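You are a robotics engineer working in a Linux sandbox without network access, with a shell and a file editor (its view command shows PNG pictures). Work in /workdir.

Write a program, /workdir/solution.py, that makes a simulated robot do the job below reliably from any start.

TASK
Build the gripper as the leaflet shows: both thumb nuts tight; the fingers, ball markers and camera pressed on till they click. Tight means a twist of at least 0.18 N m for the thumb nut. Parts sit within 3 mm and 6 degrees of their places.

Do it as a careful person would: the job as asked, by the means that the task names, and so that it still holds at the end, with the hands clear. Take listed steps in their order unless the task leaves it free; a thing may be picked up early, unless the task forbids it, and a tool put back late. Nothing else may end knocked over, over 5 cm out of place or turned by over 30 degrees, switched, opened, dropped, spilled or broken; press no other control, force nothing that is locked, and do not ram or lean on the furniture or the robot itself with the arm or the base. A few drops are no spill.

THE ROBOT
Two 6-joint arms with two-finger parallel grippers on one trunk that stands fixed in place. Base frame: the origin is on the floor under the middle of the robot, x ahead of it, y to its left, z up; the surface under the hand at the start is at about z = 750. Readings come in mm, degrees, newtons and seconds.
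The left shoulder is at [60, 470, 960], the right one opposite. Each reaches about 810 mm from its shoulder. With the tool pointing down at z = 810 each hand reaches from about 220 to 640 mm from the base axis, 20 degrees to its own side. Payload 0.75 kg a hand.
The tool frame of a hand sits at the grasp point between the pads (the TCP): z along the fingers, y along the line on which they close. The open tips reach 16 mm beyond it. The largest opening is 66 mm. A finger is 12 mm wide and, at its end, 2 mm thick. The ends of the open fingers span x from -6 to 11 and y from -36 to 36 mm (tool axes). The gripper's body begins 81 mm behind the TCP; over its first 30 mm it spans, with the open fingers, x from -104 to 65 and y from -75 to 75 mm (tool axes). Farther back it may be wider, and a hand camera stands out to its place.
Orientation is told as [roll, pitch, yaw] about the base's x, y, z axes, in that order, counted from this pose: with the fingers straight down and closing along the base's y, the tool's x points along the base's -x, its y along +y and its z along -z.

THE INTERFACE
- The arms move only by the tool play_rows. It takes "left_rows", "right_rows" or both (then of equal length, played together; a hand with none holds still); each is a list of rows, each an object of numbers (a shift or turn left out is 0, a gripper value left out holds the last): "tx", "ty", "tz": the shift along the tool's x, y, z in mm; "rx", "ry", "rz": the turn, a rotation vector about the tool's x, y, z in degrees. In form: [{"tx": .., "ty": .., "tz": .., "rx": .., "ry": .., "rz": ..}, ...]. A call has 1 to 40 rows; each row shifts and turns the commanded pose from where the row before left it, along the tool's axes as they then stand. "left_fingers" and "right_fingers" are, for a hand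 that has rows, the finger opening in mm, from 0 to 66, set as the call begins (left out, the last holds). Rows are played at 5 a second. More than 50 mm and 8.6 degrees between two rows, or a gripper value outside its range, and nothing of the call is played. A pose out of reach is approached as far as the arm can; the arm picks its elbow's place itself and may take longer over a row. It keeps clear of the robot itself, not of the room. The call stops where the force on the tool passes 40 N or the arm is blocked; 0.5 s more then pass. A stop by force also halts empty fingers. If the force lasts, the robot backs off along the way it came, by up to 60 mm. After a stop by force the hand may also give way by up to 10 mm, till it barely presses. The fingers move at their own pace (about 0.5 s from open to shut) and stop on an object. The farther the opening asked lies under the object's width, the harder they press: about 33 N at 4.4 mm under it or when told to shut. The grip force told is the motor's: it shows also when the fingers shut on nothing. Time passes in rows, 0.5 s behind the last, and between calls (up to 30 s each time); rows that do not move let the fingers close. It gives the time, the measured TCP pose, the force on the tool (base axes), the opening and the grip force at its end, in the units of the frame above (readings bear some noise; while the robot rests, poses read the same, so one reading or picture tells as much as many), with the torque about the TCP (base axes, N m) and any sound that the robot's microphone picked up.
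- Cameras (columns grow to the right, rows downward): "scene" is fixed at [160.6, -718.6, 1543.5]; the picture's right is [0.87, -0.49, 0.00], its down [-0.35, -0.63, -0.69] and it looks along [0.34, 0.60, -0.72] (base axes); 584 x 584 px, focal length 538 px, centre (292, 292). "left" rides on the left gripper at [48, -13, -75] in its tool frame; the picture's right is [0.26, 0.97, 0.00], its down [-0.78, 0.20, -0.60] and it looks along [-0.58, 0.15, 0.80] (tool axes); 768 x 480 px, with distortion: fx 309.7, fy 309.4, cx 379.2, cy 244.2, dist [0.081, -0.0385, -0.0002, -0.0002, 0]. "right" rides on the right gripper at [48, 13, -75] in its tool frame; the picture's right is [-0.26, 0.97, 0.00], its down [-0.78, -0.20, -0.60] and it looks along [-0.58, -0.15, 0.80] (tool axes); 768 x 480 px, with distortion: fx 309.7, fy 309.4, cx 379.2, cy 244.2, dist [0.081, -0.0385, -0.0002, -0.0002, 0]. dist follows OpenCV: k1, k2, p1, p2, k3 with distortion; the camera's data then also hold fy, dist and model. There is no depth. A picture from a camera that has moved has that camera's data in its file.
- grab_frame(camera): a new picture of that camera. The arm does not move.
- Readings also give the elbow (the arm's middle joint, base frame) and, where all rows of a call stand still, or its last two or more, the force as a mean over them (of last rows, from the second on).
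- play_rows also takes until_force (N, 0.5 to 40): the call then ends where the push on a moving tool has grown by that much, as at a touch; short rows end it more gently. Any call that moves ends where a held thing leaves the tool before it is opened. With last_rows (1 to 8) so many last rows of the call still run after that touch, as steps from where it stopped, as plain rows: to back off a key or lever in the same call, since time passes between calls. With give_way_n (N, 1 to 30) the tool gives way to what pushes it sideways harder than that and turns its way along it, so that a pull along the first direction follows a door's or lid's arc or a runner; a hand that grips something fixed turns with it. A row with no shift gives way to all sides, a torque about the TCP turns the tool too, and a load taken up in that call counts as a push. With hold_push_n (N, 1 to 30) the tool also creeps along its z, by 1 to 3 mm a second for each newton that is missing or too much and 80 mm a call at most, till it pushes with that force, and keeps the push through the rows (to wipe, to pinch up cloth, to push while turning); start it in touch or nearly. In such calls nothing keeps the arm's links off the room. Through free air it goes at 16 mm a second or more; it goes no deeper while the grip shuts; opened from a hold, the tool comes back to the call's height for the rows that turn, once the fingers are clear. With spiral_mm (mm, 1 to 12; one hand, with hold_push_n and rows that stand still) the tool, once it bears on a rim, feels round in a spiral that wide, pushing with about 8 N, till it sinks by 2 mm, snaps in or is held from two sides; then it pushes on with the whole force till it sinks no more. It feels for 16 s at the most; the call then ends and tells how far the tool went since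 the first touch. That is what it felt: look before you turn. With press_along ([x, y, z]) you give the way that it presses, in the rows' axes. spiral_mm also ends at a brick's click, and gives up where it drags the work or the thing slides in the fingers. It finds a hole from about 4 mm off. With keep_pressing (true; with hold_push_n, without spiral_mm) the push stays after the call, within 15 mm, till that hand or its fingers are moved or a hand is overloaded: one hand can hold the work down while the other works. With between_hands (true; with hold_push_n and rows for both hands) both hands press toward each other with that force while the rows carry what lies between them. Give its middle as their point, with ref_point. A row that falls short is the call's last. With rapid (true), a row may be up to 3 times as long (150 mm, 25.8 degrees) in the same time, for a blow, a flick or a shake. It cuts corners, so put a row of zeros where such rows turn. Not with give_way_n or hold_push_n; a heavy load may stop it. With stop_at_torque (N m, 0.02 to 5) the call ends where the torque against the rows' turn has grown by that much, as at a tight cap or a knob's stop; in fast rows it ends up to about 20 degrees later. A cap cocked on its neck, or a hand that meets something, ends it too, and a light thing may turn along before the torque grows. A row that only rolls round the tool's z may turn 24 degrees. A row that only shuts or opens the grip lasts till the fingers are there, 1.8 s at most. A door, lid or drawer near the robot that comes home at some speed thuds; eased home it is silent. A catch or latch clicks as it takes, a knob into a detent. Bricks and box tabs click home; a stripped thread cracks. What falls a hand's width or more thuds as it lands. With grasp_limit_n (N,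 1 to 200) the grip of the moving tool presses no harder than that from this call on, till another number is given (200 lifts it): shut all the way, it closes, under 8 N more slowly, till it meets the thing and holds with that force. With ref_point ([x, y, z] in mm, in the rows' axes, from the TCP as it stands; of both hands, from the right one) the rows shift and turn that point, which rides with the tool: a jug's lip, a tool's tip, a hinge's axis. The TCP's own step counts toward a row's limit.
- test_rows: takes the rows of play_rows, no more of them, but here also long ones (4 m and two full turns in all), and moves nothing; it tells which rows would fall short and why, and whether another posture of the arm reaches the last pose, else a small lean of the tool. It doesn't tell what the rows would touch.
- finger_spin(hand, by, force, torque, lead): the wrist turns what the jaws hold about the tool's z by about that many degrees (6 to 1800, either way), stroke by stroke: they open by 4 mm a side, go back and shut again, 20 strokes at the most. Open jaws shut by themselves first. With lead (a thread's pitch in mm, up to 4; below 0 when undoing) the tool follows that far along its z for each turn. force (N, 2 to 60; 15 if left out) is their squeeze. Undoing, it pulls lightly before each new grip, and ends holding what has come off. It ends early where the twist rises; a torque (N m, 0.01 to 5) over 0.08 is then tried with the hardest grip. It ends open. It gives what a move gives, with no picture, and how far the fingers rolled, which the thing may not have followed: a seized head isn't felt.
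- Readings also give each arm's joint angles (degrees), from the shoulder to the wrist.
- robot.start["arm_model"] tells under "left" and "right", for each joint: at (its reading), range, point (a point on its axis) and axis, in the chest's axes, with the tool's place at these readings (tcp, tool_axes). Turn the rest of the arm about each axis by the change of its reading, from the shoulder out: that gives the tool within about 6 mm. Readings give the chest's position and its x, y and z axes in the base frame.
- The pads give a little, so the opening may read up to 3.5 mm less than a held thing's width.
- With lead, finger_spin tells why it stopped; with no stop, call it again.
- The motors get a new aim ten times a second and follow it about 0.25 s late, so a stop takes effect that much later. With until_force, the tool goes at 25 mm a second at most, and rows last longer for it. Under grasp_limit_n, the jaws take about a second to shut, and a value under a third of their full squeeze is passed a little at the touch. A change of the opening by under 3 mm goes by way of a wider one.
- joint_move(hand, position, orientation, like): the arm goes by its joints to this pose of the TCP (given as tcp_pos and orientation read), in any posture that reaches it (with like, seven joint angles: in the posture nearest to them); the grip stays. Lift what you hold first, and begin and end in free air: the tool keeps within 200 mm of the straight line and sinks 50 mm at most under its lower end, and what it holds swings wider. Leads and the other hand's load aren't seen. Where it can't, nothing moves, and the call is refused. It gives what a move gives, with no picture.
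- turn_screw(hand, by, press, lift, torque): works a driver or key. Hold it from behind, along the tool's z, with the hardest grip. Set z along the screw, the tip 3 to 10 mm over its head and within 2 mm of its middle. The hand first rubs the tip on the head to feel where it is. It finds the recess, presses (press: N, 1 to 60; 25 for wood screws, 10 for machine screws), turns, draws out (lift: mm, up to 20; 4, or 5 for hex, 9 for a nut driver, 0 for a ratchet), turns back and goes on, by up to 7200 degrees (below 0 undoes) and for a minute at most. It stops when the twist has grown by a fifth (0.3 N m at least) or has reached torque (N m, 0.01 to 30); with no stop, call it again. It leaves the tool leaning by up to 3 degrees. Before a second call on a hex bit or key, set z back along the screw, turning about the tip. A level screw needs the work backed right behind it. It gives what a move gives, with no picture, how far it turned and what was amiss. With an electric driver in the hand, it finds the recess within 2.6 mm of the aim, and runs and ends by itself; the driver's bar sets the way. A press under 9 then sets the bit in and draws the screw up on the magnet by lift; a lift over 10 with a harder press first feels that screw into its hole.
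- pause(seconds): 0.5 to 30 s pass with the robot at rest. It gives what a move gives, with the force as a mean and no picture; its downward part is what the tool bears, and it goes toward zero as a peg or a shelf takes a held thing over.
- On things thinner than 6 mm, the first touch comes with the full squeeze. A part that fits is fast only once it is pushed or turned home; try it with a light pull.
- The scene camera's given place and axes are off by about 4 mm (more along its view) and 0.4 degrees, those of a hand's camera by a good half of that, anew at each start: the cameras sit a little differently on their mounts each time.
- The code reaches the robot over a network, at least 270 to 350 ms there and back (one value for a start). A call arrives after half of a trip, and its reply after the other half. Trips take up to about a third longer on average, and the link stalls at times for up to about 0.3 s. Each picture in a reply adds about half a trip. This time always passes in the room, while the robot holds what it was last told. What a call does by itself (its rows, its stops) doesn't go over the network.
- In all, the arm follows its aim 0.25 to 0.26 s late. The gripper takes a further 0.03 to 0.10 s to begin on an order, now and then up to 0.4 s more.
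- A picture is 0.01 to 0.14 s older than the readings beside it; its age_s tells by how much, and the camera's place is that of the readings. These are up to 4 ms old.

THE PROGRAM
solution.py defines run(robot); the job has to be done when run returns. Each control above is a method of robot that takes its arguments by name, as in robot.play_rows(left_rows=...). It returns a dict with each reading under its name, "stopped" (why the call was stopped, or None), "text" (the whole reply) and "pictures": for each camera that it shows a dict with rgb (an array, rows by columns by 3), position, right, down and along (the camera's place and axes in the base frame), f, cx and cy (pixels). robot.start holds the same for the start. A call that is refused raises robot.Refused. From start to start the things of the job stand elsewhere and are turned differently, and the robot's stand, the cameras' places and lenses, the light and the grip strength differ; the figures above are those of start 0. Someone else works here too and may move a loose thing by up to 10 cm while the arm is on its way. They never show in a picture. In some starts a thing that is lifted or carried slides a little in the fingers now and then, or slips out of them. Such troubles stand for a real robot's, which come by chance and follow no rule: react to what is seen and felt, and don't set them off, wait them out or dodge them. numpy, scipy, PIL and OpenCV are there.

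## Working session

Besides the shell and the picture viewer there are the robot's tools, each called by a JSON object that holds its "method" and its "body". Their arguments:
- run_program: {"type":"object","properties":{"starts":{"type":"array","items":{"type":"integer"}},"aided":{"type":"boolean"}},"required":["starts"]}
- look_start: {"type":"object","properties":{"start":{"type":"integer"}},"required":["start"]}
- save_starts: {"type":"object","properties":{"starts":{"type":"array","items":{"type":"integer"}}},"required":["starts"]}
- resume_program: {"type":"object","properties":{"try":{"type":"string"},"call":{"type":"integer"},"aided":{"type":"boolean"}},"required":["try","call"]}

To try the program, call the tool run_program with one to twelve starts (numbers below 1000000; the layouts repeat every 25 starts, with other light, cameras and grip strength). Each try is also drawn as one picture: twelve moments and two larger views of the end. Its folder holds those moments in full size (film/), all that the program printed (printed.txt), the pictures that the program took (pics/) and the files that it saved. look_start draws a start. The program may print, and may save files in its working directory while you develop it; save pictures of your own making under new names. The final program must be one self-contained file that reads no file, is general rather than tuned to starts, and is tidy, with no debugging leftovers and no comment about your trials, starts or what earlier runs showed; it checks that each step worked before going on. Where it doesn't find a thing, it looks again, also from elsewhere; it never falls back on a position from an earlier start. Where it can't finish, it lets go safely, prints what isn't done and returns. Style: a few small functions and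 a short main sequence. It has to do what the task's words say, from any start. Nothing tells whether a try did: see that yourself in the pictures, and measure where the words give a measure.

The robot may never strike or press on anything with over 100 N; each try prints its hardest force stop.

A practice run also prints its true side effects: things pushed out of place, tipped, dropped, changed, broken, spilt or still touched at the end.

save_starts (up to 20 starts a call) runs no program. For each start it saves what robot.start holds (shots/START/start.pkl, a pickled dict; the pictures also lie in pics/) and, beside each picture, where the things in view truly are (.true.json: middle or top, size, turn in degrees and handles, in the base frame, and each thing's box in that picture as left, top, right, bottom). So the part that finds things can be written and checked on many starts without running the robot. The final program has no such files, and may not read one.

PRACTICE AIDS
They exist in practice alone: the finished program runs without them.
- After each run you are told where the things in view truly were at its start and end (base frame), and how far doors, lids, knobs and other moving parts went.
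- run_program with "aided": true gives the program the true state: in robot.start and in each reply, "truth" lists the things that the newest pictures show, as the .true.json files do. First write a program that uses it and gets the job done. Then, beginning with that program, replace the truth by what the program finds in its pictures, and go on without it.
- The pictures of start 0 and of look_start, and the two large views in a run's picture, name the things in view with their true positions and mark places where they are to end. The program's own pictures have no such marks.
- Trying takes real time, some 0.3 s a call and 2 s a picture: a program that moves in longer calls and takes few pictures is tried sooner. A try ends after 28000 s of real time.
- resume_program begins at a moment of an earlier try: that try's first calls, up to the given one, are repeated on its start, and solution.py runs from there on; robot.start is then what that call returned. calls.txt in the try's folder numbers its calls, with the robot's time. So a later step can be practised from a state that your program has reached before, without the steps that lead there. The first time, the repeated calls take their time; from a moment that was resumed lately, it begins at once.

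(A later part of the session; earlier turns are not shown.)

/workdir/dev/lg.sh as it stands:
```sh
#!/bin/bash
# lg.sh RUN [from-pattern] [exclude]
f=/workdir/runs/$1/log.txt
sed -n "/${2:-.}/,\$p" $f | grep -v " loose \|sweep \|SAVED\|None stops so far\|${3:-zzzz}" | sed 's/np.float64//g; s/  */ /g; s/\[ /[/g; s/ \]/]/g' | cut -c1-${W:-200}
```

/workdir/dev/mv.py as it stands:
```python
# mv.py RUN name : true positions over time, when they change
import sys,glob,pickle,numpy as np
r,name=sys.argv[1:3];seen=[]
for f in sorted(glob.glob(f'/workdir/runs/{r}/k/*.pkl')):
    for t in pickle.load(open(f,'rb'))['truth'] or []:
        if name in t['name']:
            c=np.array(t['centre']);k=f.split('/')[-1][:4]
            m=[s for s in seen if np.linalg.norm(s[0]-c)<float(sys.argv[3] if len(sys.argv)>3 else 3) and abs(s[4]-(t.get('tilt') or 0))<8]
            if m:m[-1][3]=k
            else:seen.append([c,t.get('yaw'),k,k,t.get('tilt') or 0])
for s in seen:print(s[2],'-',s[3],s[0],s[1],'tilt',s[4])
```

{"method": "run_program", "body": {"starts": [201,202,203,205,206,207,211,212,214,216,222,223], "aided": true}}

```text
start 201: the program ran to its end; ended at 1607 s after 656 calls; force stops 0; side effects: none; picture: runs/026_start201/film.png
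truly, at the start (base frame, mm): gripper base middle [516.0, 4.0, 789.0], turned -85.0 degrees; stepper motor middle [596.0, 234.0, 777.0], turned 11.0 degrees; driver board middle [428.0, 416.0, 769.0], turned -103.0 degrees; guide deck middle [410.0, 221.0, 758.0], turned -161.0 degrees; brass pinion middle [708.0, -270.0, 762.0], turned 105.0 degrees; slotted cover middle [509.0, 438.0, 769.0], turned -103.0 degrees; toothed rack middle [577.0, -288.0, 774.0], turned -113.0 degrees; toothed rack middle [723.0, -436.0, 770.0], turned 124.0 degrees; thumb nut middle [434.0, -403.0, 761.0], turned -83.0 degrees; thumb nut middle [393.0, -53.0, 757.0], turned -144.0 degrees; gripper finger middle [572.0, -499.0, 781.0], turned 157.0 degrees; gripper finger middle [513.0, -481.0, 781.0], turned -136.0 degrees; ball marker middle [549.0, -187.0, 775.0], turned -127.0 degrees; ball marker middle [393.0, -215.0, 775.0], turned -74.0 degrees; wrist camera middle [605.0, -410.0, 772.0], turned 130.0 degrees; finger tray middle [535.0, -330.0, 756.0], turned -90.0 degrees
truly, at the end (base frame, mm): gripper base middle [291.0, -24.0, 789.0], turned -87.0 degrees; guide deck middle [291.0, -23.0, 804.0], turned -87.0 degrees; brass pinion middle [291.0, -24.0, 814.0], turned -176.0 degrees; slotted cover middle [292.0, -24.0, 816.0], turned -88.0 degrees; toothed rack middle [307.0, -12.0, 823.0], turned 92.0 degrees; toothed rack middle [276.0, -33.0, 823.0], turned -87.0 degrees; thumb nut middle [288.0, 51.0, 827.0], turned 20.0 degrees; thumb nut middle [295.0, -99.0, 827.0], turned -57.0 degrees; gripper finger middle [293.0, 7.0, 859.0], turned 92.0 degrees; gripper finger middle [289.0, -52.0, 859.0], turned -87.0 degrees; ball marker middle [341.0, -72.0, 792.0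], turned 26.0 degrees; ball marker middle [336.0, 28.0, 792.0], turned 65.0 degrees; wrist camera middle [245.0, -26.0, 798.0], turned 93.0 degrees; motor tray middle [512.0, 438.0, 758.0], turned -103.0 degrees; table scale middle [530.0, 675.0, 759.0], turned -90.0 degrees
truly, parts that move: table scale tare button slides from 0 (shut) to 2 (open) mm: -0 at the start, -0 to -0 on the way, -0 at the end; test lamp switch turns from -7 (shut) to 7 (open) degrees: 7 at the start, 7 to 7 on the way, 7 at the end
The base: it slipped out of the jaws.
The thumb nut: it does not sit in its place.
The finger: the right arm was stopped on its way.
The gripper is built.

start 202: the program ran to its end; ended at 2211 s after 779 calls; force stops 2, the hardest at 40 N; side effects: grip cover is still touched; picture: runs/026_start202/film.png
truly, at the start (base frame, mm): gripper base middle [465.0, -11.0, 789.0], turned 139.0 degrees; stepper motor middle [480.0, 549.0, 777.0], turned 115.0 degrees; driver board middle [457.0, 350.0, 769.0], turned -90.0 degrees; guide deck middle [629.0, 342.0, 774.0], turned 77.0 degrees; brass pinion middle [494.0, -173.0, 762.0], turned -86.0 degrees; slotted cover middle [531.0, 390.0, 769.0], turned -90.0 degrees; toothed rack middle [690.0, -228.0, 756.0], turned 105.0 degrees; toothed rack middle [583.0, -492.0, 770.0], turned 76.0 degrees; thumb nut middle [439.0, -377.0, 761.0], turned -19.0 degrees; thumb nut middle [445.0, -478.0, 757.0], turned -151.0 degrees; gripper finger middle [783.0, -290.0, 781.0], turned -118.0 degrees; gripper finger middle [418.0, -202.0, 781.0], turned 160.0 degrees; ball marker middle [529.0, -306.0, 779.0], turned 21.0 degrees; ball marker middle [537.0, -344.0, 779.0], turned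 -122.0 degrees; wrist camera middle [545.0, -176.0, 768.0], turned 98.0 degrees; finger tray middle [535.0, -330.0, 756.0], turned -90.0 degrees
truly, at the end (base frame, mm): gripper base middle [301.0, -38.0, 789.0], turned 91.0 degrees; guide deck middle [301.0, -39.0, 804.0], turned 91.0 degrees; brass pinion middle [302.0, -38.0, 814.0], turned 16.0 degrees; slotted cover middle [222.0, -25.0, 793.0], turned 167.0 degrees; toothed rack middle [286.0, -59.0, 822.0], turned -89.0 degrees; toothed rack middle [319.0, -28.0, 822.0], turned 91.0 degrees; thumb nut middle [439.0, -377.0, 761.0], turned -19.0 degrees; thumb nut middle [445.0, -478.0, 757.0], turned -151.0 degrees; gripper finger middle [783.0, -290.0, 781.0], turned -118.0 degrees; gripper finger middle [418.0, -202.0, 781.0], turned 160.0 degrees; ball marker middle [529.0, -306.0, 779.0], turned 21.0 degrees; ball marker middle [537.0, -344.0, 779.0], turned -122.0 degrees; wrist camera middle [545.0, -176.0, 768.0], turned 98.0 degrees; table scale tare button middle [444.0, 620.0, 769.0], slid to -0.0 (shut 0.0, open 2.0)
truly, parts that move: table scale tare button slides from 0 (shut) to 2 (open) mm: -0 at the start, -0 to -0 on the way, -0 at the end; test lamp switch turns from -7 (shut) to 7 (open) degrees: 7 at the start, 7 to 7 on the way, 7 at the end; mailer box lid turns from 0 (shut) to 125 (open) degrees: -0 at the start, -0 to -0 on the way, -0 at the end
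The rack: it is not where it was.
The rack: it is not where it was.
The rack: the grasp missed.
The cover: it slipped out of the jaws.
The cover: it slipped out of the jaws.
failed at 6
Not done: cover, thumb nut, thumb nut, finger, finger, ball marker, ball marker, camera.

start 203: the program ran to its end; ended at 1636 s after 686 calls; force stops 0; side effects: none; picture: runs/026_start203/film.png
truly, at the start (base frame, mm): gripper base middle [518.0, -11.0, 789.0], turned 94.0 degrees; stepper motor middle [541.0, 155.0, 777.0], turned 17.0 degrees; driver board middle [470.0, 375.0, 769.0], turned -124.0 degrees; guide deck middle [647.0, 362.0, 774.0], turned -117.0 degrees; brass pinion middle [656.0, -108.0, 762.0], turned 146.0 degrees; slotted cover middle [553.0, 367.0, 769.0], turned -124.0 degrees; toothed rack middle [471.0, -255.0, 770.0], turned -2.0 degrees; toothed rack middle [628.0, -351.0, 774.0], turned -9.0 degrees; thumb nut middle [609.0, -175.0, 757.0], turned 159.0 degrees; thumb nut middle [689.0, -330.0, 761.0], turned -78.0 degrees; gripper finger middle [532.0, -203.0, 781.0], turned -131.0 degrees; gripper finger middle [604.0, -240.0, 781.0], turned 153.0 degrees; ball marker middle [579.0, -521.0, 775.0], turned 58.0 degrees; ball marker middle [487.0, -359.0, 779.0], turned 136.0 degrees; wrist camera middle [475.0, -164.0, 768.0], turned -81.0 degrees; finger tray middle [585.0, -380.0, 756.0], turned -90.0 degrees
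truly, at the end (base frame, mm): gripper base middle [295.0, -52.0, 789.0], turned 90.0 degrees; guide deck middle [296.0, -52.0, 804.0], turned 90.0 degrees; brass pinion middle [296.0, -52.0, 814.0], turned 71.0 degrees; slotted cover middle [295.0, -52.0, 816.0], turned -89.0 degrees; toothed rack middle [311.0, -43.0, 823.0], turned 92.0 degrees; toothed rack middle [280.0, -59.0, 823.0], turned -90.0 degrees; thumb nut middle [295.0, 23.0, 827.0], turned 93.0 degrees; thumb nut middle [295.0, -127.0, 827.0], turned 142.0 degrees; gripper finger middle [298.0, -23.0, 859.0], turned 91.0 degrees; gripper finger middle [293.0, -79.0, 859.0], turned -89.0 degrees; ball marker middle [248.0, -102.0, 792.0], turned 58.0 degrees; ball marker middle [248.0, -2.0, 792.0], turned 121.0 degrees; wrist camera middle [341.0, -52.0, 798.0], turned 91.0 degrees; table scale tare button middle [494.0, 570.0, 769.0], slid to -0.0 (shut 0.0, open 2.0)
truly, parts that move: table scale tare button slides from 0 (shut) to 2 (open) mm: -0 at the start, -0 to -0 on the way, -0 at the end; test lamp switch turns from -7 (shut) to 7 (open) degrees: 7 at the start, 7 to 7 on the way, 7 at the end
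The rack: it lies otherwise than it seemed.
The thumb nut: it does not get tight.
The camera: it lies otherwise than it seemed.
The gripper is built.

start 205: the program ran to its end; ended at 1606 s after 662 calls; force stops 0; side effects: none; picture: runs/026_start205/film.png
truly, at the start (base frame, mm): gripper base middle [342.0, -31.0, 789.0], turned -76.0 degrees; stepper motor middle [726.0, 363.0, 777.0], turned 17.0 degrees; driver board middle [441.0, 289.0, 769.0], turned -87.0 degrees; guide deck middle [595.0, 336.0, 774.0], turned -87.0 degrees; brass pinion middle [396.0, -325.0, 762.0], turned 137.0 degrees; slotted cover middle [513.0, 333.0, 769.0], turned -87.0 degrees; toothed rack middle [511.0, -456.0, 774.0], turned -15.0 degrees; toothed rack middle [706.0, -405.0, 770.0], turned -164.0 degrees; thumb nut middle [732.0, -476.0, 757.0], turned 96.0 degrees; thumb nut middle [506.0, -209.0, 757.0], turned -56.0 degrees; gripper finger middle [513.0, -261.0, 781.0], turned -161.0 degrees; gripper finger middle [560.0, -607.0, 781.0], turned 176.0 degrees; ball marker middle [509.0, -306.0, 775.0], turned -6.0 degrees; ball marker middle [580.0, -148.0, 775.0], turned 98.0 degrees; wrist camera middle [457.0, -601.0, 768.0], turned -35.0 degrees; finger tray middle [535.0, -430.0, 756.0], turned -90.0 degrees
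truly, at the end (base frame, mm): gripper base middle [289.0, -38.0, 789.0], turned -90.0 degrees; stepper motor middle [290.0, -39.0, 789.0], turned 0.0 degrees; guide deck middle [289.0, -39.0, 804.0], turned -91.0 degrees; brass pinion middle [289.0, -38.0, 814.0], turned -175.0 degrees; slotted cover middle [289.0, -39.0, 816.0], turned -90.0 degrees; toothed rack middle [305.0, -30.0, 823.0], turned 90.0 degrees; toothed rack middle [273.0, -48.0, 823.0], turned -90.0 degrees; thumb nut middle [289.0, 37.0, 827.0], turned -40.0 degrees; thumb nut middle [289.0, -113.0, 827.0], turned 12.0 degrees; gripper finger middle [286.0, -68.0, 859.0], turned -89.0 degrees; gripper finger middle [294.0, -10.0, 859.0], turned 89.0 degrees; ball marker middle [336.0, -88.0, 792.0], turned 145.0 degrees; ball marker middle [336.0, 12.0, 792.0], turned -112.0 degrees; wrist camera middle [243.0, -38.0, 798.0], turned 90.0 degrees; table scale tare button middle [444.0, 520.0, 769.0], slid to -0.0 (shut 0.0, open 2.0); table scale middle [530.0, 575.0, 759.0], turned -90.0 degrees
truly, parts that move: table scale tare button slides from 0 (shut) to 2 (open) mm: -0 at the start, -0 to -0 on the way, -0 at the end; test lamp switch turns from -7 (shut) to 7 (open) degrees: 7 at the start, 7 to 7 on the way, 7 at the end
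The gripper is built.

start 206: the program ran to its end; ended at 1702 s after 666 calls; force stops 0; side effects: none; picture: runs/026_start206/film.png
truly, at the start (base frame, mm): gripper base middle [423.0, 75.0, 789.0], turned -97.0 degrees; stepper motor middle [574.0, 127.0, 777.0], turned -177.0 degrees; driver board middle [441.0, 405.0, 769.0], turned -102.0 degrees; guide deck middle [621.0, 451.0, 774.0], turned -87.0 degrees; brass pinion middle [454.0, -402.0, 766.0], turned 27.0 degrees; slotted cover middle [522.0, 428.0, 769.0], turned -102.0 degrees; toothed rack middle [421.0, -85.0, 770.0], turned -122.0 degrees; toothed rack middle [737.0, -218.0, 770.0], turned 40.0 degrees; thumb nut middle [494.0, -109.0, 757.0], turned -173.0 degrees; gripper finger middle [568.0, -136.0, 781.0], turned -71.0 degrees; gripper finger middle [447.0, -478.0, 781.0], turned -52.0 degrees; ball marker middle [563.0, -476.0, 775.0], turned -68.0 degrees; ball marker middle [540.0, -295.0, 779.0], turned -130.0 degrees; wrist camera middle [723.0, -403.0, 768.0], turned 159.0 degrees; gripper leaflet middle [721.0, 40.0, 883.0], turned -92.0 degrees; finger tray middle [535.0, -330.0, 756.0], turned -90.0 degrees
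truly, at the end (base frame, mm): gripper base middle [299.0, -23.0, 789.0], turned -85.0 degrees; stepper motor middle [298.0, -22.0, 789.0], turned -174.0 degrees; driver board middle [322.0, -20.0, 777.0], turned 95.0 degrees; guide deck middle [298.0, -23.0, 804.0], turned 95.0 degrees; brass pinion middle [298.0, -22.0, 814.0], turned -38.0 degrees; slotted cover middle [299.0, -22.0, 816.0], turned -84.0 degrees; toothed rack middle [284.0, -32.0, 823.0], turned -83.0 degrees; toothed rack middle [313.0, -11.0, 823.0], turned 96.0 degrees; thumb nut middle [292.0, 52.0, 827.0], turned 162.0 degrees; thumb nut middle [306.0, -98.0, 827.0], turned -180.0 degrees; gripper finger middle [299.0, -50.0, 859.0], turned -84.0 degrees; gripper finger middle [298.0, 7.0, 859.0], turned 96.0 degrees; ball marker middle [341.0, 31.0, 792.0], turned -92.0 degrees; ball marker middle [351.0, -68.0, 792.0], turned 40.0 degrees; wrist camera middle [253.0, -27.0, 798.0], turned 96.0 degrees; table scale tare button middle [444.0, 620.0, 769.0], slid to -0.0 (shut 0.0, open 2.0)
truly, parts that move: table scale tare button slides from 0 (shut) to 2 (open) mm: -0 at the start, -0 to -0 on the way, -0 at the end; test lamp switch turns from -7 (shut) to 7 (open) degrees: 7 at the start, 7 to 7 on the way, 7 at the end; mailer box lid turns from 0 (shut) to 125 (open) degrees: -0 at the start, -0 to -0 on the way, -0 at the end
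The thumb nut: it does not get tight.
The thumb nut: it lies otherwise than it seemed.
The gripper is built.

start 207: the program ran to its end; ended at 1986 s after 738 calls; force stops 0; side effects: none; picture: runs/026_start207/film.png
truly, at the start (base frame, mm): gripper base middle [508.0, 177.0, 789.0], turned 178.0 degrees; stepper motor middle [550.0, 591.0, 777.0], turned -161.0 degrees; driver board middle [451.0, 416.0, 769.0], turned -88.0 degrees; guide deck middle [383.0, 443.0, 765.0], turned 93.0 degrees; brass pinion middle [596.0, -63.0, 762.0], turned 104.0 degrees; slotted cover middle [523.0, 459.0, 769.0], turned -88.0 degrees; toothed rack middle [533.0, -137.0, 770.0], turned 90.0 degrees; toothed rack middle [598.0, -308.0, 774.0], turned -10.0 degrees; thumb nut middle [399.0, 57.0, 757.0], turned 176.0 degrees; thumb nut middle [549.0, -58.0, 757.0], turned -174.0 degrees; gripper finger middle [477.0, -237.0, 785.0], turned -40.0 degrees; gripper finger middle [582.0, -427.0, 781.0], turned 137.0 degrees; ball marker middle [556.0, -352.0, 779.0], turned 65.0 degrees; ball marker middle [406.0, -36.0, 775.0], turned -83.0 degrees; wrist camera middle [684.0, -267.0, 768.0], turned 148.0 degrees; finger tray middle [535.0, -280.0, 756.0], turned -90.0 degrees
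truly, at the end (base frame, mm): gripper base middle [294.0, -32.0, 789.0], turned -88.0 degrees; driver board middle [317.0, -31.0, 777.0], turned 92.0 degrees; guide deck middle [293.0, -32.0, 804.0], turned 92.0 degrees; brass pinion middle [294.0, -31.0, 814.0], turned 167.0 degrees; slotted cover middle [293.0, -32.0, 816.0], turned 92.0 degrees; toothed rack middle [278.0, -43.0, 823.0], turned -88.0 degrees; toothed rack middle [309.0, -22.0, 823.0], turned 93.0 degrees; thumb nut middle [290.0, 43.0, 827.0], turned -175.0 degrees; thumb nut middle [297.0, -107.0, 827.0], turned 6.0 degrees; gripper finger middle [295.0, -2.0, 859.0], turned 92.0 degrees; gripper finger middle [289.0, -62.0, 859.0], turned -87.0 degrees; ball marker middle [342.0, -80.0, 792.0], turned -125.0 degrees; ball marker middle [338.0, 20.0, 792.0], turned 160.0 degrees; wrist camera middle [248.0, -34.0, 798.0], turned 93.0 degrees; table scale tare button middle [444.0, 670.0, 769.0], slid to -0.0 (shut 0.0, open 2.0); motor tray middle [527.0, 459.0, 758.0], turned -88.0 degrees
truly, parts that move: table scale tare button slides from 0 (shut) to 2 (open) mm: -0 at the start, -0 to -0 on the way, -0 at the end; test lamp switch turns from -7 (shut) to 7 (open) degrees: 7 at the start, 7 to 7 on the way, 7 at the end
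The camera: the base is not where it was.
The camera: the base is not where it was.
The camera: the base is not where it was.
The gripper is built.

start 211: the program ran to its end; ended at 1770 s after 747 calls; force stops 0; side effects: none; picture: runs/026_start211/film.png
truly, at the start (base frame, mm): gripper base middle [406.0, -62.0, 789.0], turned -162.0 degrees; stepper motor middle [627.0, 157.0, 777.0], turned 57.0 degrees; driver board middle [430.0, 399.0, 769.0], turned -89.0 degrees; guide deck middle [603.0, 424.0, 774.0], turned -99.0 degrees; brass pinion middle [612.0, 29.0, 762.0], turned -100.0 degrees; slotted cover middle [503.0, 441.0, 769.0], turned -89.0 degrees; toothed rack middle [719.0, -423.0, 770.0], turned 5.0 degrees; toothed rack middle [746.0, -261.0, 770.0], turned 73.0 degrees; thumb nut middle [573.0, -143.0, 757.0], turned 64.0 degrees; thumb nut middle [431.0, -190.0, 757.0], turned 143.0 degrees; gripper finger middle [283.0, -393.0, 781.0], turned 24.0 degrees; gripper finger middle [485.0, -308.0, 785.0], turned 159.0 degrees; ball marker middle [590.0, -84.0, 775.0], turned 109.0 degrees; ball marker middle [640.0, -377.0, 779.0], turned 113.0 degrees; wrist camera middle [527.0, -524.0, 768.0], turned 11.0 degrees; finger tray middle [535.0, -330.0, 756.0], turned -90.0 degrees
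truly, at the end (base frame, mm): gripper base middle [297.0, -44.0, 789.0], turned -93.0 degrees; stepper motor middle [297.0, -44.0, 789.0], turned -2.0 degrees; guide deck middle [297.0, -44.0, 804.0], turned -92.0 degrees; brass pinion middle [297.0, -45.0, 814.0], turned -105.0 degrees; slotted cover middle [297.0, -44.0, 816.0], turned -92.0 degrees; toothed rack middle [313.0, -36.0, 823.0], turned 87.0 degrees; toothed rack middle [280.0, -55.0, 823.0], turned -92.0 degrees; thumb nut middle [300.0, 31.0, 827.0], turned -125.0 degrees; thumb nut middle [294.0, -119.0, 827.0], turned 106.0 degrees; gripper finger middle [292.0, -75.0, 859.0], turned -92.0 degrees; gripper finger middle [301.0, -16.0, 859.0], turned 88.0 degrees; ball marker middle [346.0, 4.0, 792.0], turned -11.0 degrees; ball marker middle [342.0, -96.0, 792.0], turned -69.0 degrees; wrist camera middle [251.0, -42.0, 798.0], turned -92.0 degrees; table scale tare button middle [444.0, 620.0, 769.0], slid to -0.0 (shut 0.0, open 2.0); motor tray middle [507.0, 441.0, 758.0], turned -89.0 degrees
truly, parts that move: table scale tare button slides from 0 (shut) to 2 (open) mm: -0 at the start, -0 to -0 on the way, -0 at the end; test lamp switch turns from -7 (shut) to 7 (open) degrees: 7 at the start, 7 to 7 on the way, 7 at the end
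The ball marker: the grasp missed.
The ball marker: it lies otherwise than it seemed.
The ball marker: the grasp missed.
The gripper is built.

start 212: the program ran to its end; ended at 1524 s after 650 calls; force stops 0; side effects: none; picture: runs/026_start212/film.png
truly, at the start (base frame, mm): gripper base middle [535.0, 38.0, 789.0], turned -86.0 degrees; stepper motor middle [430.0, 426.0, 781.0], turned -7.0 degrees; driver board middle [436.0, 348.0, 769.0], turned -103.0 degrees; guide deck middle [597.0, 350.0, 774.0], turned -103.0 degrees; brass pinion middle [496.0, -240.0, 762.0], turned -127.0 degrees; slotted cover middle [517.0, 369.0, 769.0], turned -103.0 degrees; toothed rack middle [511.0, -397.0, 774.0], turned 21.0 degrees; toothed rack middle [603.0, -194.0, 770.0], turned 13.0 degrees; thumb nut middle [572.0, -355.0, 761.0], turned 39.0 degrees; thumb nut middle [462.0, -469.0, 761.0], turned -145.0 degrees; gripper finger middle [677.0, -288.0, 781.0], turned 7.0 degrees; gripper finger middle [401.0, -181.0, 781.0], turned 37.0 degrees; ball marker middle [404.0, -1.0, 775.0], turned 137.0 degrees; ball marker middle [586.0, -561.0, 775.0], turned -46.0 degrees; wrist camera middle [487.0, -309.0, 772.0], turned -147.0 degrees; finger tray middle [535.0, -380.0, 756.0], turned -90.0 degrees
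truly, at the end (base frame, mm): gripper base middle [295.0, -31.0, 789.0], turned -87.0 degrees; stepper motor middle [295.0, -30.0, 789.0], turned 3.0 degrees; guide deck middle [296.0, -31.0, 804.0], turned 93.0 degrees; brass pinion middle [296.0, -30.0, 814.0], turned -61.0 degrees; slotted cover middle [296.0, -30.0, 816.0], turned 93.0 degrees; toothed rack middle [311.0, -22.0, 823.0], turned 94.0 degrees; toothed rack middle [280.0, -35.0, 823.0], turned -87.0 degrees; thumb nut middle [299.0, -106.0, 827.0], turned -178.0 degrees; thumb nut middle [292.0, 44.0, 827.0], turned -101.0 degrees; gripper finger middle [294.0, -54.0, 859.0], turned -86.0 degrees; gripper finger middle [297.0, -3.0, 859.0], turned 93.0 degrees; ball marker middle [345.0, -78.0, 792.0], turned -101.0 degrees; ball marker middle [340.0, 22.0, 792.0], turned 138.0 degrees; wrist camera middle [249.0, -33.0, 798.0], turned 93.0 degrees; table scale tare button middle [444.0, 570.0, 769.0], slid to -0.0 (shut 0.0, open 2.0); table scale middle [530.0, 625.0, 759.0], turned -90.0 degrees
truly, parts that move: table scale tare button slides from 0 (shut) to 2 (open) mm: -0 at the start, -0 to -0 on the way, -0 at the end; test lamp switch turns from -7 (shut) to 7 (open) degrees: 7 at the start, 7 to 7 on the way, 7 at the end
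The thumb nut: the grasp missed.
The thumb nut: it lies otherwise than it seemed.
The thumb nut: it lies otherwise than it seemed.
The thumb nut: the grasp missed.
The finger: it lies otherwise than it seemed.
The camera: it is not where it was.
The gripper is built.

start 214: the program ran to its end; ended at 1530 s after 623 calls; force stops 0; side effects: none; picture: runs/026_start214/film.png
truly, at the start (base frame, mm): gripper base middle [432.0, -43.0, 789.0], turned 125.0 degrees; stepper motor middle [421.0, 132.0, 777.0], turned -43.0 degrees; driver board middle [458.0, 239.0, 769.0], turned -89.0 degrees; guide deck middle [427.0, 407.0, 774.0], turned 87.0 degrees; brass pinion middle [490.0, -590.0, 762.0], turned 112.0 degrees; slotted cover middle [531.0, 279.0, 769.0], turned -89.0 degrees; toothed rack middle [504.0, -454.0, 774.0], turned 20.0 degrees; toothed rack middle [681.0, -385.0, 770.0], turned 72.0 degrees; thumb nut middle [598.0, -203.0, 757.0], turned 13.0 degrees; thumb nut middle [406.0, -207.0, 757.0], turned 122.0 degrees; gripper finger middle [564.0, -412.0, 785.0], turned 23.0 degrees; gripper finger middle [738.0, -518.0, 781.0], turned 33.0 degrees; ball marker middle [770.0, -439.0, 775.0], turned -133.0 degrees; ball marker middle [462.0, -543.0, 775.0], turned 71.0 degrees; wrist camera middle [522.0, -261.0, 768.0], turned -65.0 degrees; finger tray middle [522.0, -416.0, 756.0], turned -91.0 degrees
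truly, at the end (base frame, mm): gripper base middle [293.0, -48.0, 789.0], turned 90.0 degrees; stepper motor middle [293.0, -49.0, 789.0], turned 180.0 degrees; guide deck middle [293.0, -49.0, 804.0], turned 90.0 degrees; brass pinion middle [293.0, -48.0, 814.0], turned 136.0 degrees; slotted cover middle [293.0, -49.0, 816.0], turned 90.0 degrees; toothed rack middle [309.0, -41.0, 823.0], turned 91.0 degrees; toothed rack middle [277.0, -56.0, 823.0], turned -90.0 degrees; thumb nut middle [293.0, 27.0, 827.0], turned -150.0 degrees; thumb nut middle [293.0, -123.0, 827.0], turned -156.0 degrees; gripper finger middle [295.0, -21.0, 859.0], turned 90.0 degrees; gripper finger middle [290.0, -75.0, 859.0], turned -89.0 degrees; ball marker middle [246.0, -98.0, 792.0], turned -147.0 degrees; ball marker middle [246.0, 2.0, 792.0], turned 86.0 degrees; wrist camera middle [339.0, -48.0, 798.0], turned 90.0 degrees; table scale tare button middle [442.0, 509.0, 769.0], slid to -0.0 (shut 0.0, open 2.0); table scale middle [528.0, 564.0, 759.0], turned -89.0 degrees
truly, parts that move: table scale tare button slides from 0 (shut) to 2 (open) mm: -0 at the start, -0 to -0 on the way, -0 at the end; test lamp switch turns from -7 (shut) to 7 (open) degrees: 7 at the start, 7 to 7 on the way, 7 at the end
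The gripper is built.

start 216: the program ran to its end; ended at 2223 s after 883 calls; force stops 0; side effects: none; picture: runs/026_start216/film.png
truly, at the start (base frame, mm): gripper base middle [504.0, -26.0, 789.0], turned 88.0 degrees; stepper motor middle [455.0, 127.0, 777.0], turned 23.0 degrees; driver board middle [421.0, 312.0, 769.0], turned -106.0 degrees; guide deck middle [623.0, 371.0, 773.0], turned 69.0 degrees; brass pinion middle [727.0, -490.0, 762.0], turned 168.0 degrees; slotted cover middle [504.0, 329.0, 769.0], turned -106.0 degrees; toothed rack middle [587.0, -209.0, 770.0], turned -109.0 degrees; toothed rack middle [543.0, -270.0, 770.0], turned 5.0 degrees; thumb nut middle [767.0, -311.0, 757.0], turned 123.0 degrees; thumb nut middle [604.0, -456.0, 761.0], turned 10.0 degrees; gripper finger middle [719.0, -332.0, 781.0], turned 18.0 degrees; gripper finger middle [432.0, -200.0, 781.0], turned 164.0 degrees; ball marker middle [469.0, -420.0, 779.0], turned 103.0 degrees; ball marker middle [742.0, -436.0, 775.0], turned -177.0 degrees; wrist camera middle [559.0, -381.0, 772.0], turned -139.0 degrees; finger tray middle [535.0, -430.0, 756.0], turned -90.0 degrees
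truly, at the end (base frame, mm): gripper base middle [328.0, -35.0, 789.0], turned 130.0 degrees; guide deck middle [328.0, -36.0, 804.0], turned 130.0 degrees; brass pinion middle [328.0, -35.0, 814.0], turned -69.0 degrees; slotted cover middle [328.0, -35.0, 816.0], turned 130.0 degrees; toothed rack middle [329.0, -13.0, 823.0], turned 130.0 degrees; toothed rack middle [320.0, -50.0, 823.0], turned -49.0 degrees; thumb nut middle [280.0, 23.0, 827.0], turned 125.0 degrees; thumb nut middle [376.0, -93.0, 827.0], turned -177.0 degrees; gripper finger middle [342.0, -56.0, 859.0], turned -50.0 degrees; gripper finger middle [307.0, -6.0, 859.0], turned 130.0 degrees; ball marker middle [383.0, -138.0, 758.0], turned -50.0 degrees; ball marker middle [742.0, -436.0, 775.0], turned -177.0 degrees; wrist camera middle [559.0, -381.0, 772.0], turned -139.0 degrees; table scale tare button middle [444.0, 520.0, 769.0], slid to -0.0 (shut 0.0, open 2.0); table scale middle [530.0, 575.0, 759.0], turned -90.0 degrees
truly, parts that move: table scale tare button slides from 0 (shut) to 2 (open) mm: -0 at the start, -0 to -0 on the way, -0 at the end; test lamp switch turns from -7 (shut) to 7 (open) degrees: 7 at the start, 7 to 7 on the way, 7 at the end; mailer box lid turns from 0 (shut) to 125 (open) degrees: -0 at the start, -0 to -0 on the way, -0 at the end
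The thumb nut: the base is not where it was.
The finger: it does not go in.
The ball marker: the base is not where it was.
The ball marker: the base is not where it was.
The ball marker: the base is not where it was.
The ball marker: the base is not where it was.
The ball marker: the base is not where it was.
failed at 11
Not done: ball marker, ball marker, camera.

start 222: the program ran to its end; ended at 1634 s after 679 calls; force stops 0; side effects: none; picture: runs/026_start222/film.png
truly, at the start (base frame, mm): gripper base middle [416.0, 69.0, 789.0], turned -160.0 degrees; stepper motor middle [607.0, 157.0, 777.0], turned -41.0 degrees; driver board middle [451.0, 284.0, 769.0], turned -78.0 degrees; guide deck middle [595.0, 356.0, 774.0], turned -78.0 degrees; brass pinion middle [525.0, -610.0, 762.0], turned 82.0 degrees; slotted cover middle [515.0, 339.0, 769.0], turned -78.0 degrees; toothed rack middle [512.0, -275.0, 770.0], turned 157.0 degrees; toothed rack middle [592.0, -301.0, 770.0], turned -22.0 degrees; thumb nut middle [535.0, -212.0, 757.0], turned 48.0 degrees; thumb nut middle [603.0, -105.0, 757.0], turned 98.0 degrees; gripper finger middle [724.0, -293.0, 781.0], turned -82.0 degrees; gripper finger middle [642.0, -393.0, 785.0], turned -172.0 degrees; ball marker middle [695.0, -439.0, 775.0], turned 152.0 degrees; ball marker middle [558.0, -422.0, 779.0], turned 151.0 degrees; wrist camera middle [415.0, -218.0, 768.0], turned -70.0 degrees; finger tray middle [538.0, -440.0, 756.0], turned -85.0 degrees
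truly, at the end (base frame, mm): gripper base middle [288.0, -23.0, 789.0], turned -87.0 degrees; stepper motor middle [288.0, -23.0, 789.0], turned -87.0 degrees; guide deck middle [287.0, -23.0, 804.0], turned 93.0 degrees; brass pinion middle [287.0, -23.0, 814.0], turned -11.0 degrees; slotted cover middle [287.0, -23.0, 816.0], turned 93.0 degrees; toothed rack middle [273.0, -44.0, 823.0], turned -87.0 degrees; toothed rack middle [302.0, -12.0, 823.0], turned 94.0 degrees; thumb nut middle [292.0, -98.0, 827.0], turned 170.0 degrees; thumb nut middle [284.0, 52.0, 827.0], turned -35.0 degrees; gripper finger middle [288.0, 7.0, 859.0], turned 93.0 degrees; gripper finger middle [287.0, -63.0, 859.0], turned -87.0 degrees; ball marker middle [332.0, 29.0, 792.0], turned -58.0 degrees; ball marker middle [338.0, -70.0, 792.0], turned -27.0 degrees; wrist camera middle [242.0, -26.0, 798.0], turned -87.0 degrees; table scale tare button middle [444.0, 520.0, 769.0], slid to -0.0 (shut 0.0, open 2.0); table scale middle [530.0, 575.0, 759.0], turned -90.0 degrees
truly, parts that move: table scale tare button slides from 0 (shut) to 2 (open) mm: -0 at the start, -0 to -0 on the way, -0 at the end; test lamp switch turns from -7 (shut) to 7 (open) degrees: 7 at the start, 7 to 7 on the way, 7 at the end
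The camera: it is not where it was.
The gripper is built.

start 223: the program ran to its end; ended at 1591 s after 513 calls; force stops 0; side effects: none; picture: runs/026_start223/film.png
truly, at the start (base frame, mm): gripper base middle [412.0, 133.0, 789.0], turned -27.0 degrees; stepper motor middle [385.0, 361.0, 777.0], turned -46.0 degrees; driver board middle [453.0, 399.0, 769.0], turned -90.0 degrees; guide deck middle [608.0, 441.0, 774.0], turned -90.0 degrees; brass pinion middle [518.0, -518.0, 762.0], turned -27.0 degrees; slotted cover middle [526.0, 440.0, 769.0], turned -90.0 degrees; toothed rack middle [603.0, -172.0, 770.0], turned 65.0 degrees; toothed rack middle [615.0, 20.0, 770.0], turned -71.0 degrees; thumb nut middle [398.0, -432.0, 757.0], turned 44.0 degrees; thumb nut middle [472.0, -126.0, 757.0], turned -24.0 degrees; gripper finger middle [570.0, -373.0, 785.0], turned 69.0 degrees; gripper finger middle [682.0, -393.0, 781.0], turned 140.0 degrees; ball marker middle [423.0, -527.0, 775.0], turned -12.0 degrees; ball marker middle [567.0, -99.0, 775.0], turned 32.0 degrees; wrist camera middle [539.0, -318.0, 772.0], turned -8.0 degrees; finger tray middle [535.0, -330.0, 756.0], turned -90.0 degrees
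truly, at the end (base frame, mm): gripper base middle [294.0, -45.0, 789.0], turned -90.0 degrees; guide deck middle [294.0, -46.0, 804.0], turned 90.0 degrees; brass pinion middle [293.0, -46.0, 814.0], turned 15.0 degrees; slotted cover middle [290.0, -48.0, 830.0], turned -82.0 degrees; toothed rack middle [277.0, -55.0, 822.0], turned -88.0 degrees; toothed rack middle [307.0, -38.0, 823.0], turned 90.0 degrees; thumb nut middle [398.0, -432.0, 757.0], turned 44.0 degrees; thumb nut middle [472.0, -126.0, 757.0], turned -24.0 degrees; gripper finger middle [570.0, -373.0, 785.0], turned 69.0 degrees; gripper finger middle [682.0, -393.0, 781.0], turned 140.0 degrees; ball marker middle [423.0, -527.0, 775.0], turned -12.0 degrees; ball marker middle [567.0, -99.0, 775.0], turned 32.0 degrees; wrist camera middle [539.0, -318.0, 772.0], turned -8.0 degrees; table scale tare button middle [444.0, 620.0, 769.0], slid to -0.0 (shut 0.0, open 2.0); table scale middle [530.0, 675.0, 759.0], turned -90.0 degrees; motor tray middle [531.0, 440.0, 758.0], turned -90.0 degrees
truly, parts that move: table scale tare button slides from 0 (shut) to 2 (open) mm: -0 at the start, -0 to -0 on the way, -0 at the end; test lamp switch turns from -7 (shut) to 7 (open) degrees: 7 at the start, 7 to 7 on the way, 7 at the end; tracker power switch turns from -7 (shut) to 7 (open) degrees: -7 at the start, -7 to -7 on the way, -7 at the end
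The pinion: it is not where it was.
The cover: it slipped out of the jaws.
The cover: the base was not found.
The cover: the base was not found.
The cover: the base was not found.
The cover: the base was not found.
failed at 6
Not done: cover, thumb nut, thumb nut, finger, finger, ball marker, ball marker, camera.
```

```bash
cd /workdir; W=160 dev/lg.sh 026_start223 '===== 6' | head -75; python dev/mv.py 026_start223 cover 4
```

```text
326|815 ===== 6 cover wall 1225
326|815 plans [((2.0), 6, 'left', 0, 56, 66, [513.0, 448.0, 770.0], np.True_)]
328|818 base left 0.71 [-2.12 -0.53 -0.15 0.12 0.23 0.37] 4.1
330|825 refit cover [(0.98)] [1.71 0.28 1.18 0.5 0.4 -0.23] True off 17
332|830 creep 4.11 [1.3 -3.88 -0.32 0.15 -0.11 0.13]
333|832 creep 0.76 [0.68 -0.39 -0.2 0.03 -0.18 -0.08]
334|832 refit cover [(0.98)] [0.35 -0.93 -0.31 -0.2 -0.06 -0.] True off 16
336|836 at grasp [0.55 -0.98 0.48 0.24 0.36 -0.21] gap 55.7 56
338|838 load cover [0.87] [0.04 0.01 0.37 -0.22 -0.34 0.12] gap 55.7
340|845 load cover [0.21, 0.84] [-0.35 -0.03 7.35 -0.01 16.02 -0.1] gap 55.7
340|845 base left 0.64 [0.38 -0.37 0.36 -0.08 -0.08 0.06] 1.1
340|845 line 3.84 [-7.19 -2.07 -1.1 0.05 16.14 -0.5]
341|847 > play_rows stopped in row 4 (left hand): the held thing left the tool; the commanded pose is now the measured one stopped in row 4 (left hand): the hel
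341|847 TROUBLE cover it slipped out of the jaws
346|856 base left 0.35 [-1.27 -0.18 1. 0.17 -0.03 -0.17] 4.2
346|856 base left 0.35 [-1.29 -0.21 0.99 0.16 -0.05 -0.13] 3.7
346|856 base left 0.35 [-1.31 -0.24 1.11 0.07 -0.01 -0.12] 3.5
349|871 base right 0.36 [-1.19 0.49 -0.44 0.65 0.38 0.01] 10.4
349|871 base right 0.35 [-1.13 0.52 -0.52 0.64 0.3 -0.04] 9.6
349|871 base right 0.36 [-1.14 0.5 -0.45 0.66 0.3 -0.02] 9.5
358|909 base? 0.1 [295.63 -30.01 783.73 -1.94 -8.56 95.4]
370|963 base? 0.09 [233.31 -50.04 797.81 -3.32 -3.4 93.51]
370|963 base? 0.05 [248.44 -40.77 768.85 -9.53 9.27 82.29]
373|976 base? 0.11 [236.56 -71.32 794.45 6.57 -1.81 101.03]
373|976 base? 0.1 [247.18 -81.66 775.56 1.42 12.69 88.89]
385|1029 TROUBLE cover the base was not found
388|1041 base left 0.36 [-0.96 0.02 0.62 0.01 0.15 -0.07] 2.1
388|1041 base left 0.36 [-0.93 0.01 0.54 0.04 0.13 -0.07] 1.5
388|1041 base left 0.36 [-0.95 0.04 0.41 0.07 0.13 -0.1] 1.0
391|1056 base right 0.35 [-0.54 0.22 -0.59 0.64 0.33 0.05] 10.2
391|1056 base right 0.35 [-0.48 0.25 -0.71 0.64 0.19 0.01] 9.5
391|1056 base right 0.35 [-0.54 0.25 -0.69 0.65 0.27 0.03] 10.0
412|1148 base? 0.1 [236.9 -49.35 788.52 -3.87 -9.21 95.52]
415|1161 base? 0.1 [241.74 -76.82 790.61 -0.51 9.94 79.97]
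415|1161 base? 0.09 [230.21 -85.61 827.44 -23.26 9.02 91.82]
427|1214 TROUBLE cover the base was not found
430|1226 base left 0.37 [-0.92 -0.15 0.48 0.18 0.18 -0.11] 2.4
430|1226 base left 0.37 [-0.94 -0.12 0.51 0.21 0.16 -0.08] 2.4
430|1226 base left 0.37 [-0.92 -0.16 0.49 0.16 0.16 -0.1] 1.8
433|1241 base right 0.35 [-1.17 0.48 -0.57 0.63 0.37 0.04] 10.3
433|1241 base right 0.36 [-1.23 0.49 -0.55 0.66 0.38 0.04] 11.0
433|1241 base right 0.35 [-1.2 0.47 -0.54 0.62 0.39 0.03] 10.1
442|1278 base? 0.2 [477.66 89.57 774.15 11.59 0.29 0.31]
454|1333 base? 0.1 [236.59 -41.67 785.89 -14.48 -0.88 94.96]
454|1333 base? 0.05 [249.64 -41.57 768.68 -10. 7.42 83.75]
457|1346 base? 0.12 [234.47 -79.3 803.3 7. 7.25 99.1]
457|1346 base? 0.1 [248.42 -64.05 766.46 -8.08 -19.07 99.19]
469|1399 TROUBLE cover the base was not found
472|1410 base left 0.36 [-0.98 -0.1 0.5 0.15 0.12 -0.13] 1.9
472|1410 base left 0.36 [-0.99 -0.15 0.53 0.12 0.12 -0.09] 1.7
472|1410 base left 0.36 [-0.96 -0.23 0.56 0.01 0.09 -0.06] 1.1
475|1426 base right 0.36 [-1.02 0.36 -0.59 0.64 0.42 0.] 11.3
475|1426 base right 0.36 [-1.02 0.38 -0.73 0.63 0.37 -0.03] 11.0
475|1426 base right 0.36 [-1.03 0.36 -0.58 0.65 0.42 -0.] 11.3
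481|1453 base? 0.05 [257.4 -37.73 766. 11.92 -9.69 90.82]
496|1518 base? 0.09 [237.03 -42.1 782.11 -12.11 -3.74 95.55]
496|1518 base? 0.08 [252.18 -40.32 808.33 3.62 -10.2 92.35]
499|1531 base? 0.14 [235.49 -79.06 801.57 2.12 5.69 98.38]
499|1531 base? 0.12 [246.69 -57.64 768.45 -7.08 -18.4 99.38]
511|1584 TROUBLE cover the base was not found
511|1584 Traceback (most recent call last):
 File "solution.py", line 2217, in steps
 try:persist(b,s.kind.name,guarded(lambda _:build(b,s.kind)))
 ~~~~~~~^^^^^^^^^^^^^^^^^^^^^^^^^^^^^^^^^^^^^^^^^^^^^^^^^
 File "solution.py", line 2120, in persist
 raise Trouble(f"gave up on the {name}")
<run_path>.Trouble: gave up on the cover

513|1590 END rss 274 cpu 117 wall 1995
0007 - 0334 [526. 440. 769.] -90.0 tilt 0
0338 - 0338 [525. 441. 812.] -90.0 tilt 1
0340 - 0340 [291. -47. 853.] -89.0 tilt 16
0346 - 0475 [290. -48. 830.] -82.0 tilt 20
```

```bash
cd /workdir; grep "=====" runs/026_start202/log.txt; W=150 dev/lg.sh 026_start202 '===== 6' 'creep\| base right\| base left' | head -120 | cut -c1-150; python dev/mv.py 026_start202 cover 8
```

```text
118|317 ===== 0 motor wall 437
146|377 ===== 1 driver board wall 510
179|450 ===== 2 deck wall 606
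214|519 ===== 3 pinion wall 734
247|589 ===== 4 rack wall 876
388|1039 ===== 5 rack wall 1459
520|1384 ===== 6 cover wall 1896
520|1384 ===== 6 cover wall 1896
520|1384 plans [((2.4), 6, 'left', 0, 56, 66, [539.0, 381.0, 767.0], np.True_)]
525|1405 refit cover [(0.98)] [0.34 1.67 0.69 0.07 0.24 -0.3] True off 12
529|1412 refit cover [(0.98)] [0.45 -0.02 0.03 -0.05 -0.1 0.05] True off 11
531|1416 at grasp [0.11 -0.31 0.41 0.13 0.02 0.32] gap 55.4 56
533|1418 load cover [0.88] [0.25 -0.21 -0.06 -0.03 -0.26 -0.07] gap 55.4
534|1422 > play_rows stopped in row 16 (left hand): the held thing left the tool; the commanded pose is now the measured one heard: thud / stops so fa
534|1422 TROUBLE cover it slipped out of the jaws
539|1431 plans [((2.4), 6, 'left', 0, 56, 66, [447.0, 91.0, 751.0], np.True_)]
544|1447 refit cover [(0.83)] [1.13 0.57 1.01 1.26 -1.27 0.2] True off 7
548|1454 refit cover [(0.73)] [-0.1 0.26 0.08 0.1 0.12 0.02] True off 7
550|1458 at grasp [-0.07 0.46 -0.29 -0.19 -0.11 -0.12] gap 55.4 56
552|1460 load cover [0.71] [-0.02 -0.17 -0.03 0.17 0.24 0.08] gap 55.4
553|1469 > play_rows stopped in row 37 (left hand): the held thing left the tool; the commanded pose is now the measured one stops so far: 2, the hard
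553|1469 TROUBLE cover it slipped out of the jaws
644|1762 refit cover [(0.08), (0.38)] [71.48 8.57 -3.1 -2.05 41.15 174.88] True off 888
664|1832 refit cover [(0.07), (0.36)] [-38.42 -50.99 28.69 -31.94 3.02 -15.8] True off 975
666|1835 refit cover [(0.14), (0.33)] [-9.03 -67.8 9.25 17.41 -52.99 -152.25] True off 989
678|1878 refit cover [(0.32), (0.39)] [-8.85 -7.27 -1.25 4.88 8.04 -6.7] True off 490
681|1894 refit cover [(0.36), (0.39)] [-1.29 0.32 3.34 7.2 -6.35 -0.97] False off 712
705|1976 refit cover [(0.12), (0.27)] [51.6 0.06 -23.93 -23.87 -13.43 -62.81] True off 592
775|2201 Traceback (most recent call last):
 File "solution.py", line 2217, in steps
 try:persist(b,s.kind.name,guarded(lambda _:build(b,s.kind)))
 ~~~~~~~^^^^^^^^^^^^^^^^^^^^^^^^^^^^^^^^^^^^^^^^^^^^^^^^^
 File "solution.py", line 2115, in persist
 if action(attempt):
 ~~~~~~^^^^^^^^^
 File "solution.py", line 2204, in g
 try:return f(attempt)
 ~^^^^^^^^^
 File "solution.py", line 2217, in <lambda>
 try:persist(b,s.kind.name,guarded(lambda _:build(b,s.kind)))
 ~~~~~^^^^^^^^^^
 File "solution.py", line 2077, in build
 plan, step = choose(bench, kind)
 ~~~~~~^^^^^^^^^^^^^
 File "solution.py", line 2042, in choose
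 parts, steps, movable = locate(bench, kind), bench.open_steps(kind), True
 ~~~~~~^^^^^^^^^^^^^
 File "solution.py", line 1623, in locate
 for _ in itertools.chain([None], search(bench, kind, bench.lost_at)):
 ~~~~~~~~~~~~~~~^^^^^^^^^^^^^^^^^^^^^^^^^^^^^^^^^^^^^^^^^^^^
 File "solution.py", line 1615, in search
 for _ in looks:
 ^^^^^
 File "solution.py", line 1487, in sweep
 shot = look(bench, arm, target, distance, 0.45, swing)
 File "solution.py", line 1338, in look
 go(bench, arm, tool, 66 if arm.load is None else None)
 ~~^^^^^^^^^^^^^^^^^^^^^^^^^^^^^^^^^^^^^^^^^^^^^^^^^^^^
 File "solution.py", line 1310, in go
 travel(bench, arm, goal, opening)
 ~~~~~~^^^^^^^^^^^^^^^^^^^^^^^^^^^
 File "solution.py", line 1317, in travel
 arm.follow(route(arm, goal, bench.things(arm.load)), opening)
 ~~~~~~~~~~^^^^^^^^^^^^^^^^^^^^^^^^^^^^^^^^^^^^^^^^^^^^^^^^^^^
 File "solution.py", line 952, in follow
 return self.play(np.array(commands) + extra, fingers, **options)
 ~~~~~~~~~^^^^^^^^^^^^^^^^^^^^^^^^^^^^^^^^^^^^^^^^^^^^^^^^
 File "solution.py", line 921, in play
 self.note(self.robot.play_rows(**{self.side + "_rows": rows[first:first + 40]}, **options))
 ~~~~~~~~~~~~~~~~~~~~^^^^^^^^^^^^^^^^^^^^^^^^^^^^^^^^^^^^^^^^^^^^^^^^^^^^^^^^^^^^
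 File "solution.py", line 2164, in g
 if CLOCK[0]>CAP[0]:CAP[0]=1e9;raise TimeoutError('cap')
 ^^^^^^^^^^^^^^^^^^^^^^^^^
TimeoutError: cap

776|2202 travel stopped clock: 2202.2
left_tcp_pos: [707.6, 638.1, 885.6]
left_orientation: [24.1, 14.4, -106.6]
left_force: [-19.2, -4.9, -0.9]
left_ft_torque: [0.02, -0.06, -0.07]
left_finger_gap: 65.9
left_finger_force: 0.0
left_joint angles: [-14.9, 53.7, 0.0, 41.6, 1.2, 56.8, -125.0]
left_elbow: [328.1, 541.0, 1090.0] [-467.89 66.7 193.82 -32.12 -13.25 106.65]
779|2211 END rss 311 cpu 239 wall 3817
0007 - 0529 [531. 390. 769.] -90.0 tilt 0
0533 - 0533 [528. 390. 811.] -90.0 tilt 0
0539 - 0548 [445.  99. 753.] -90.0 tilt 0
0552 - 0552 [443. 100. 794.] -90.0 tilt 0
0558 - 0773 [221. -25. 793.] 167.0 tilt 27
```

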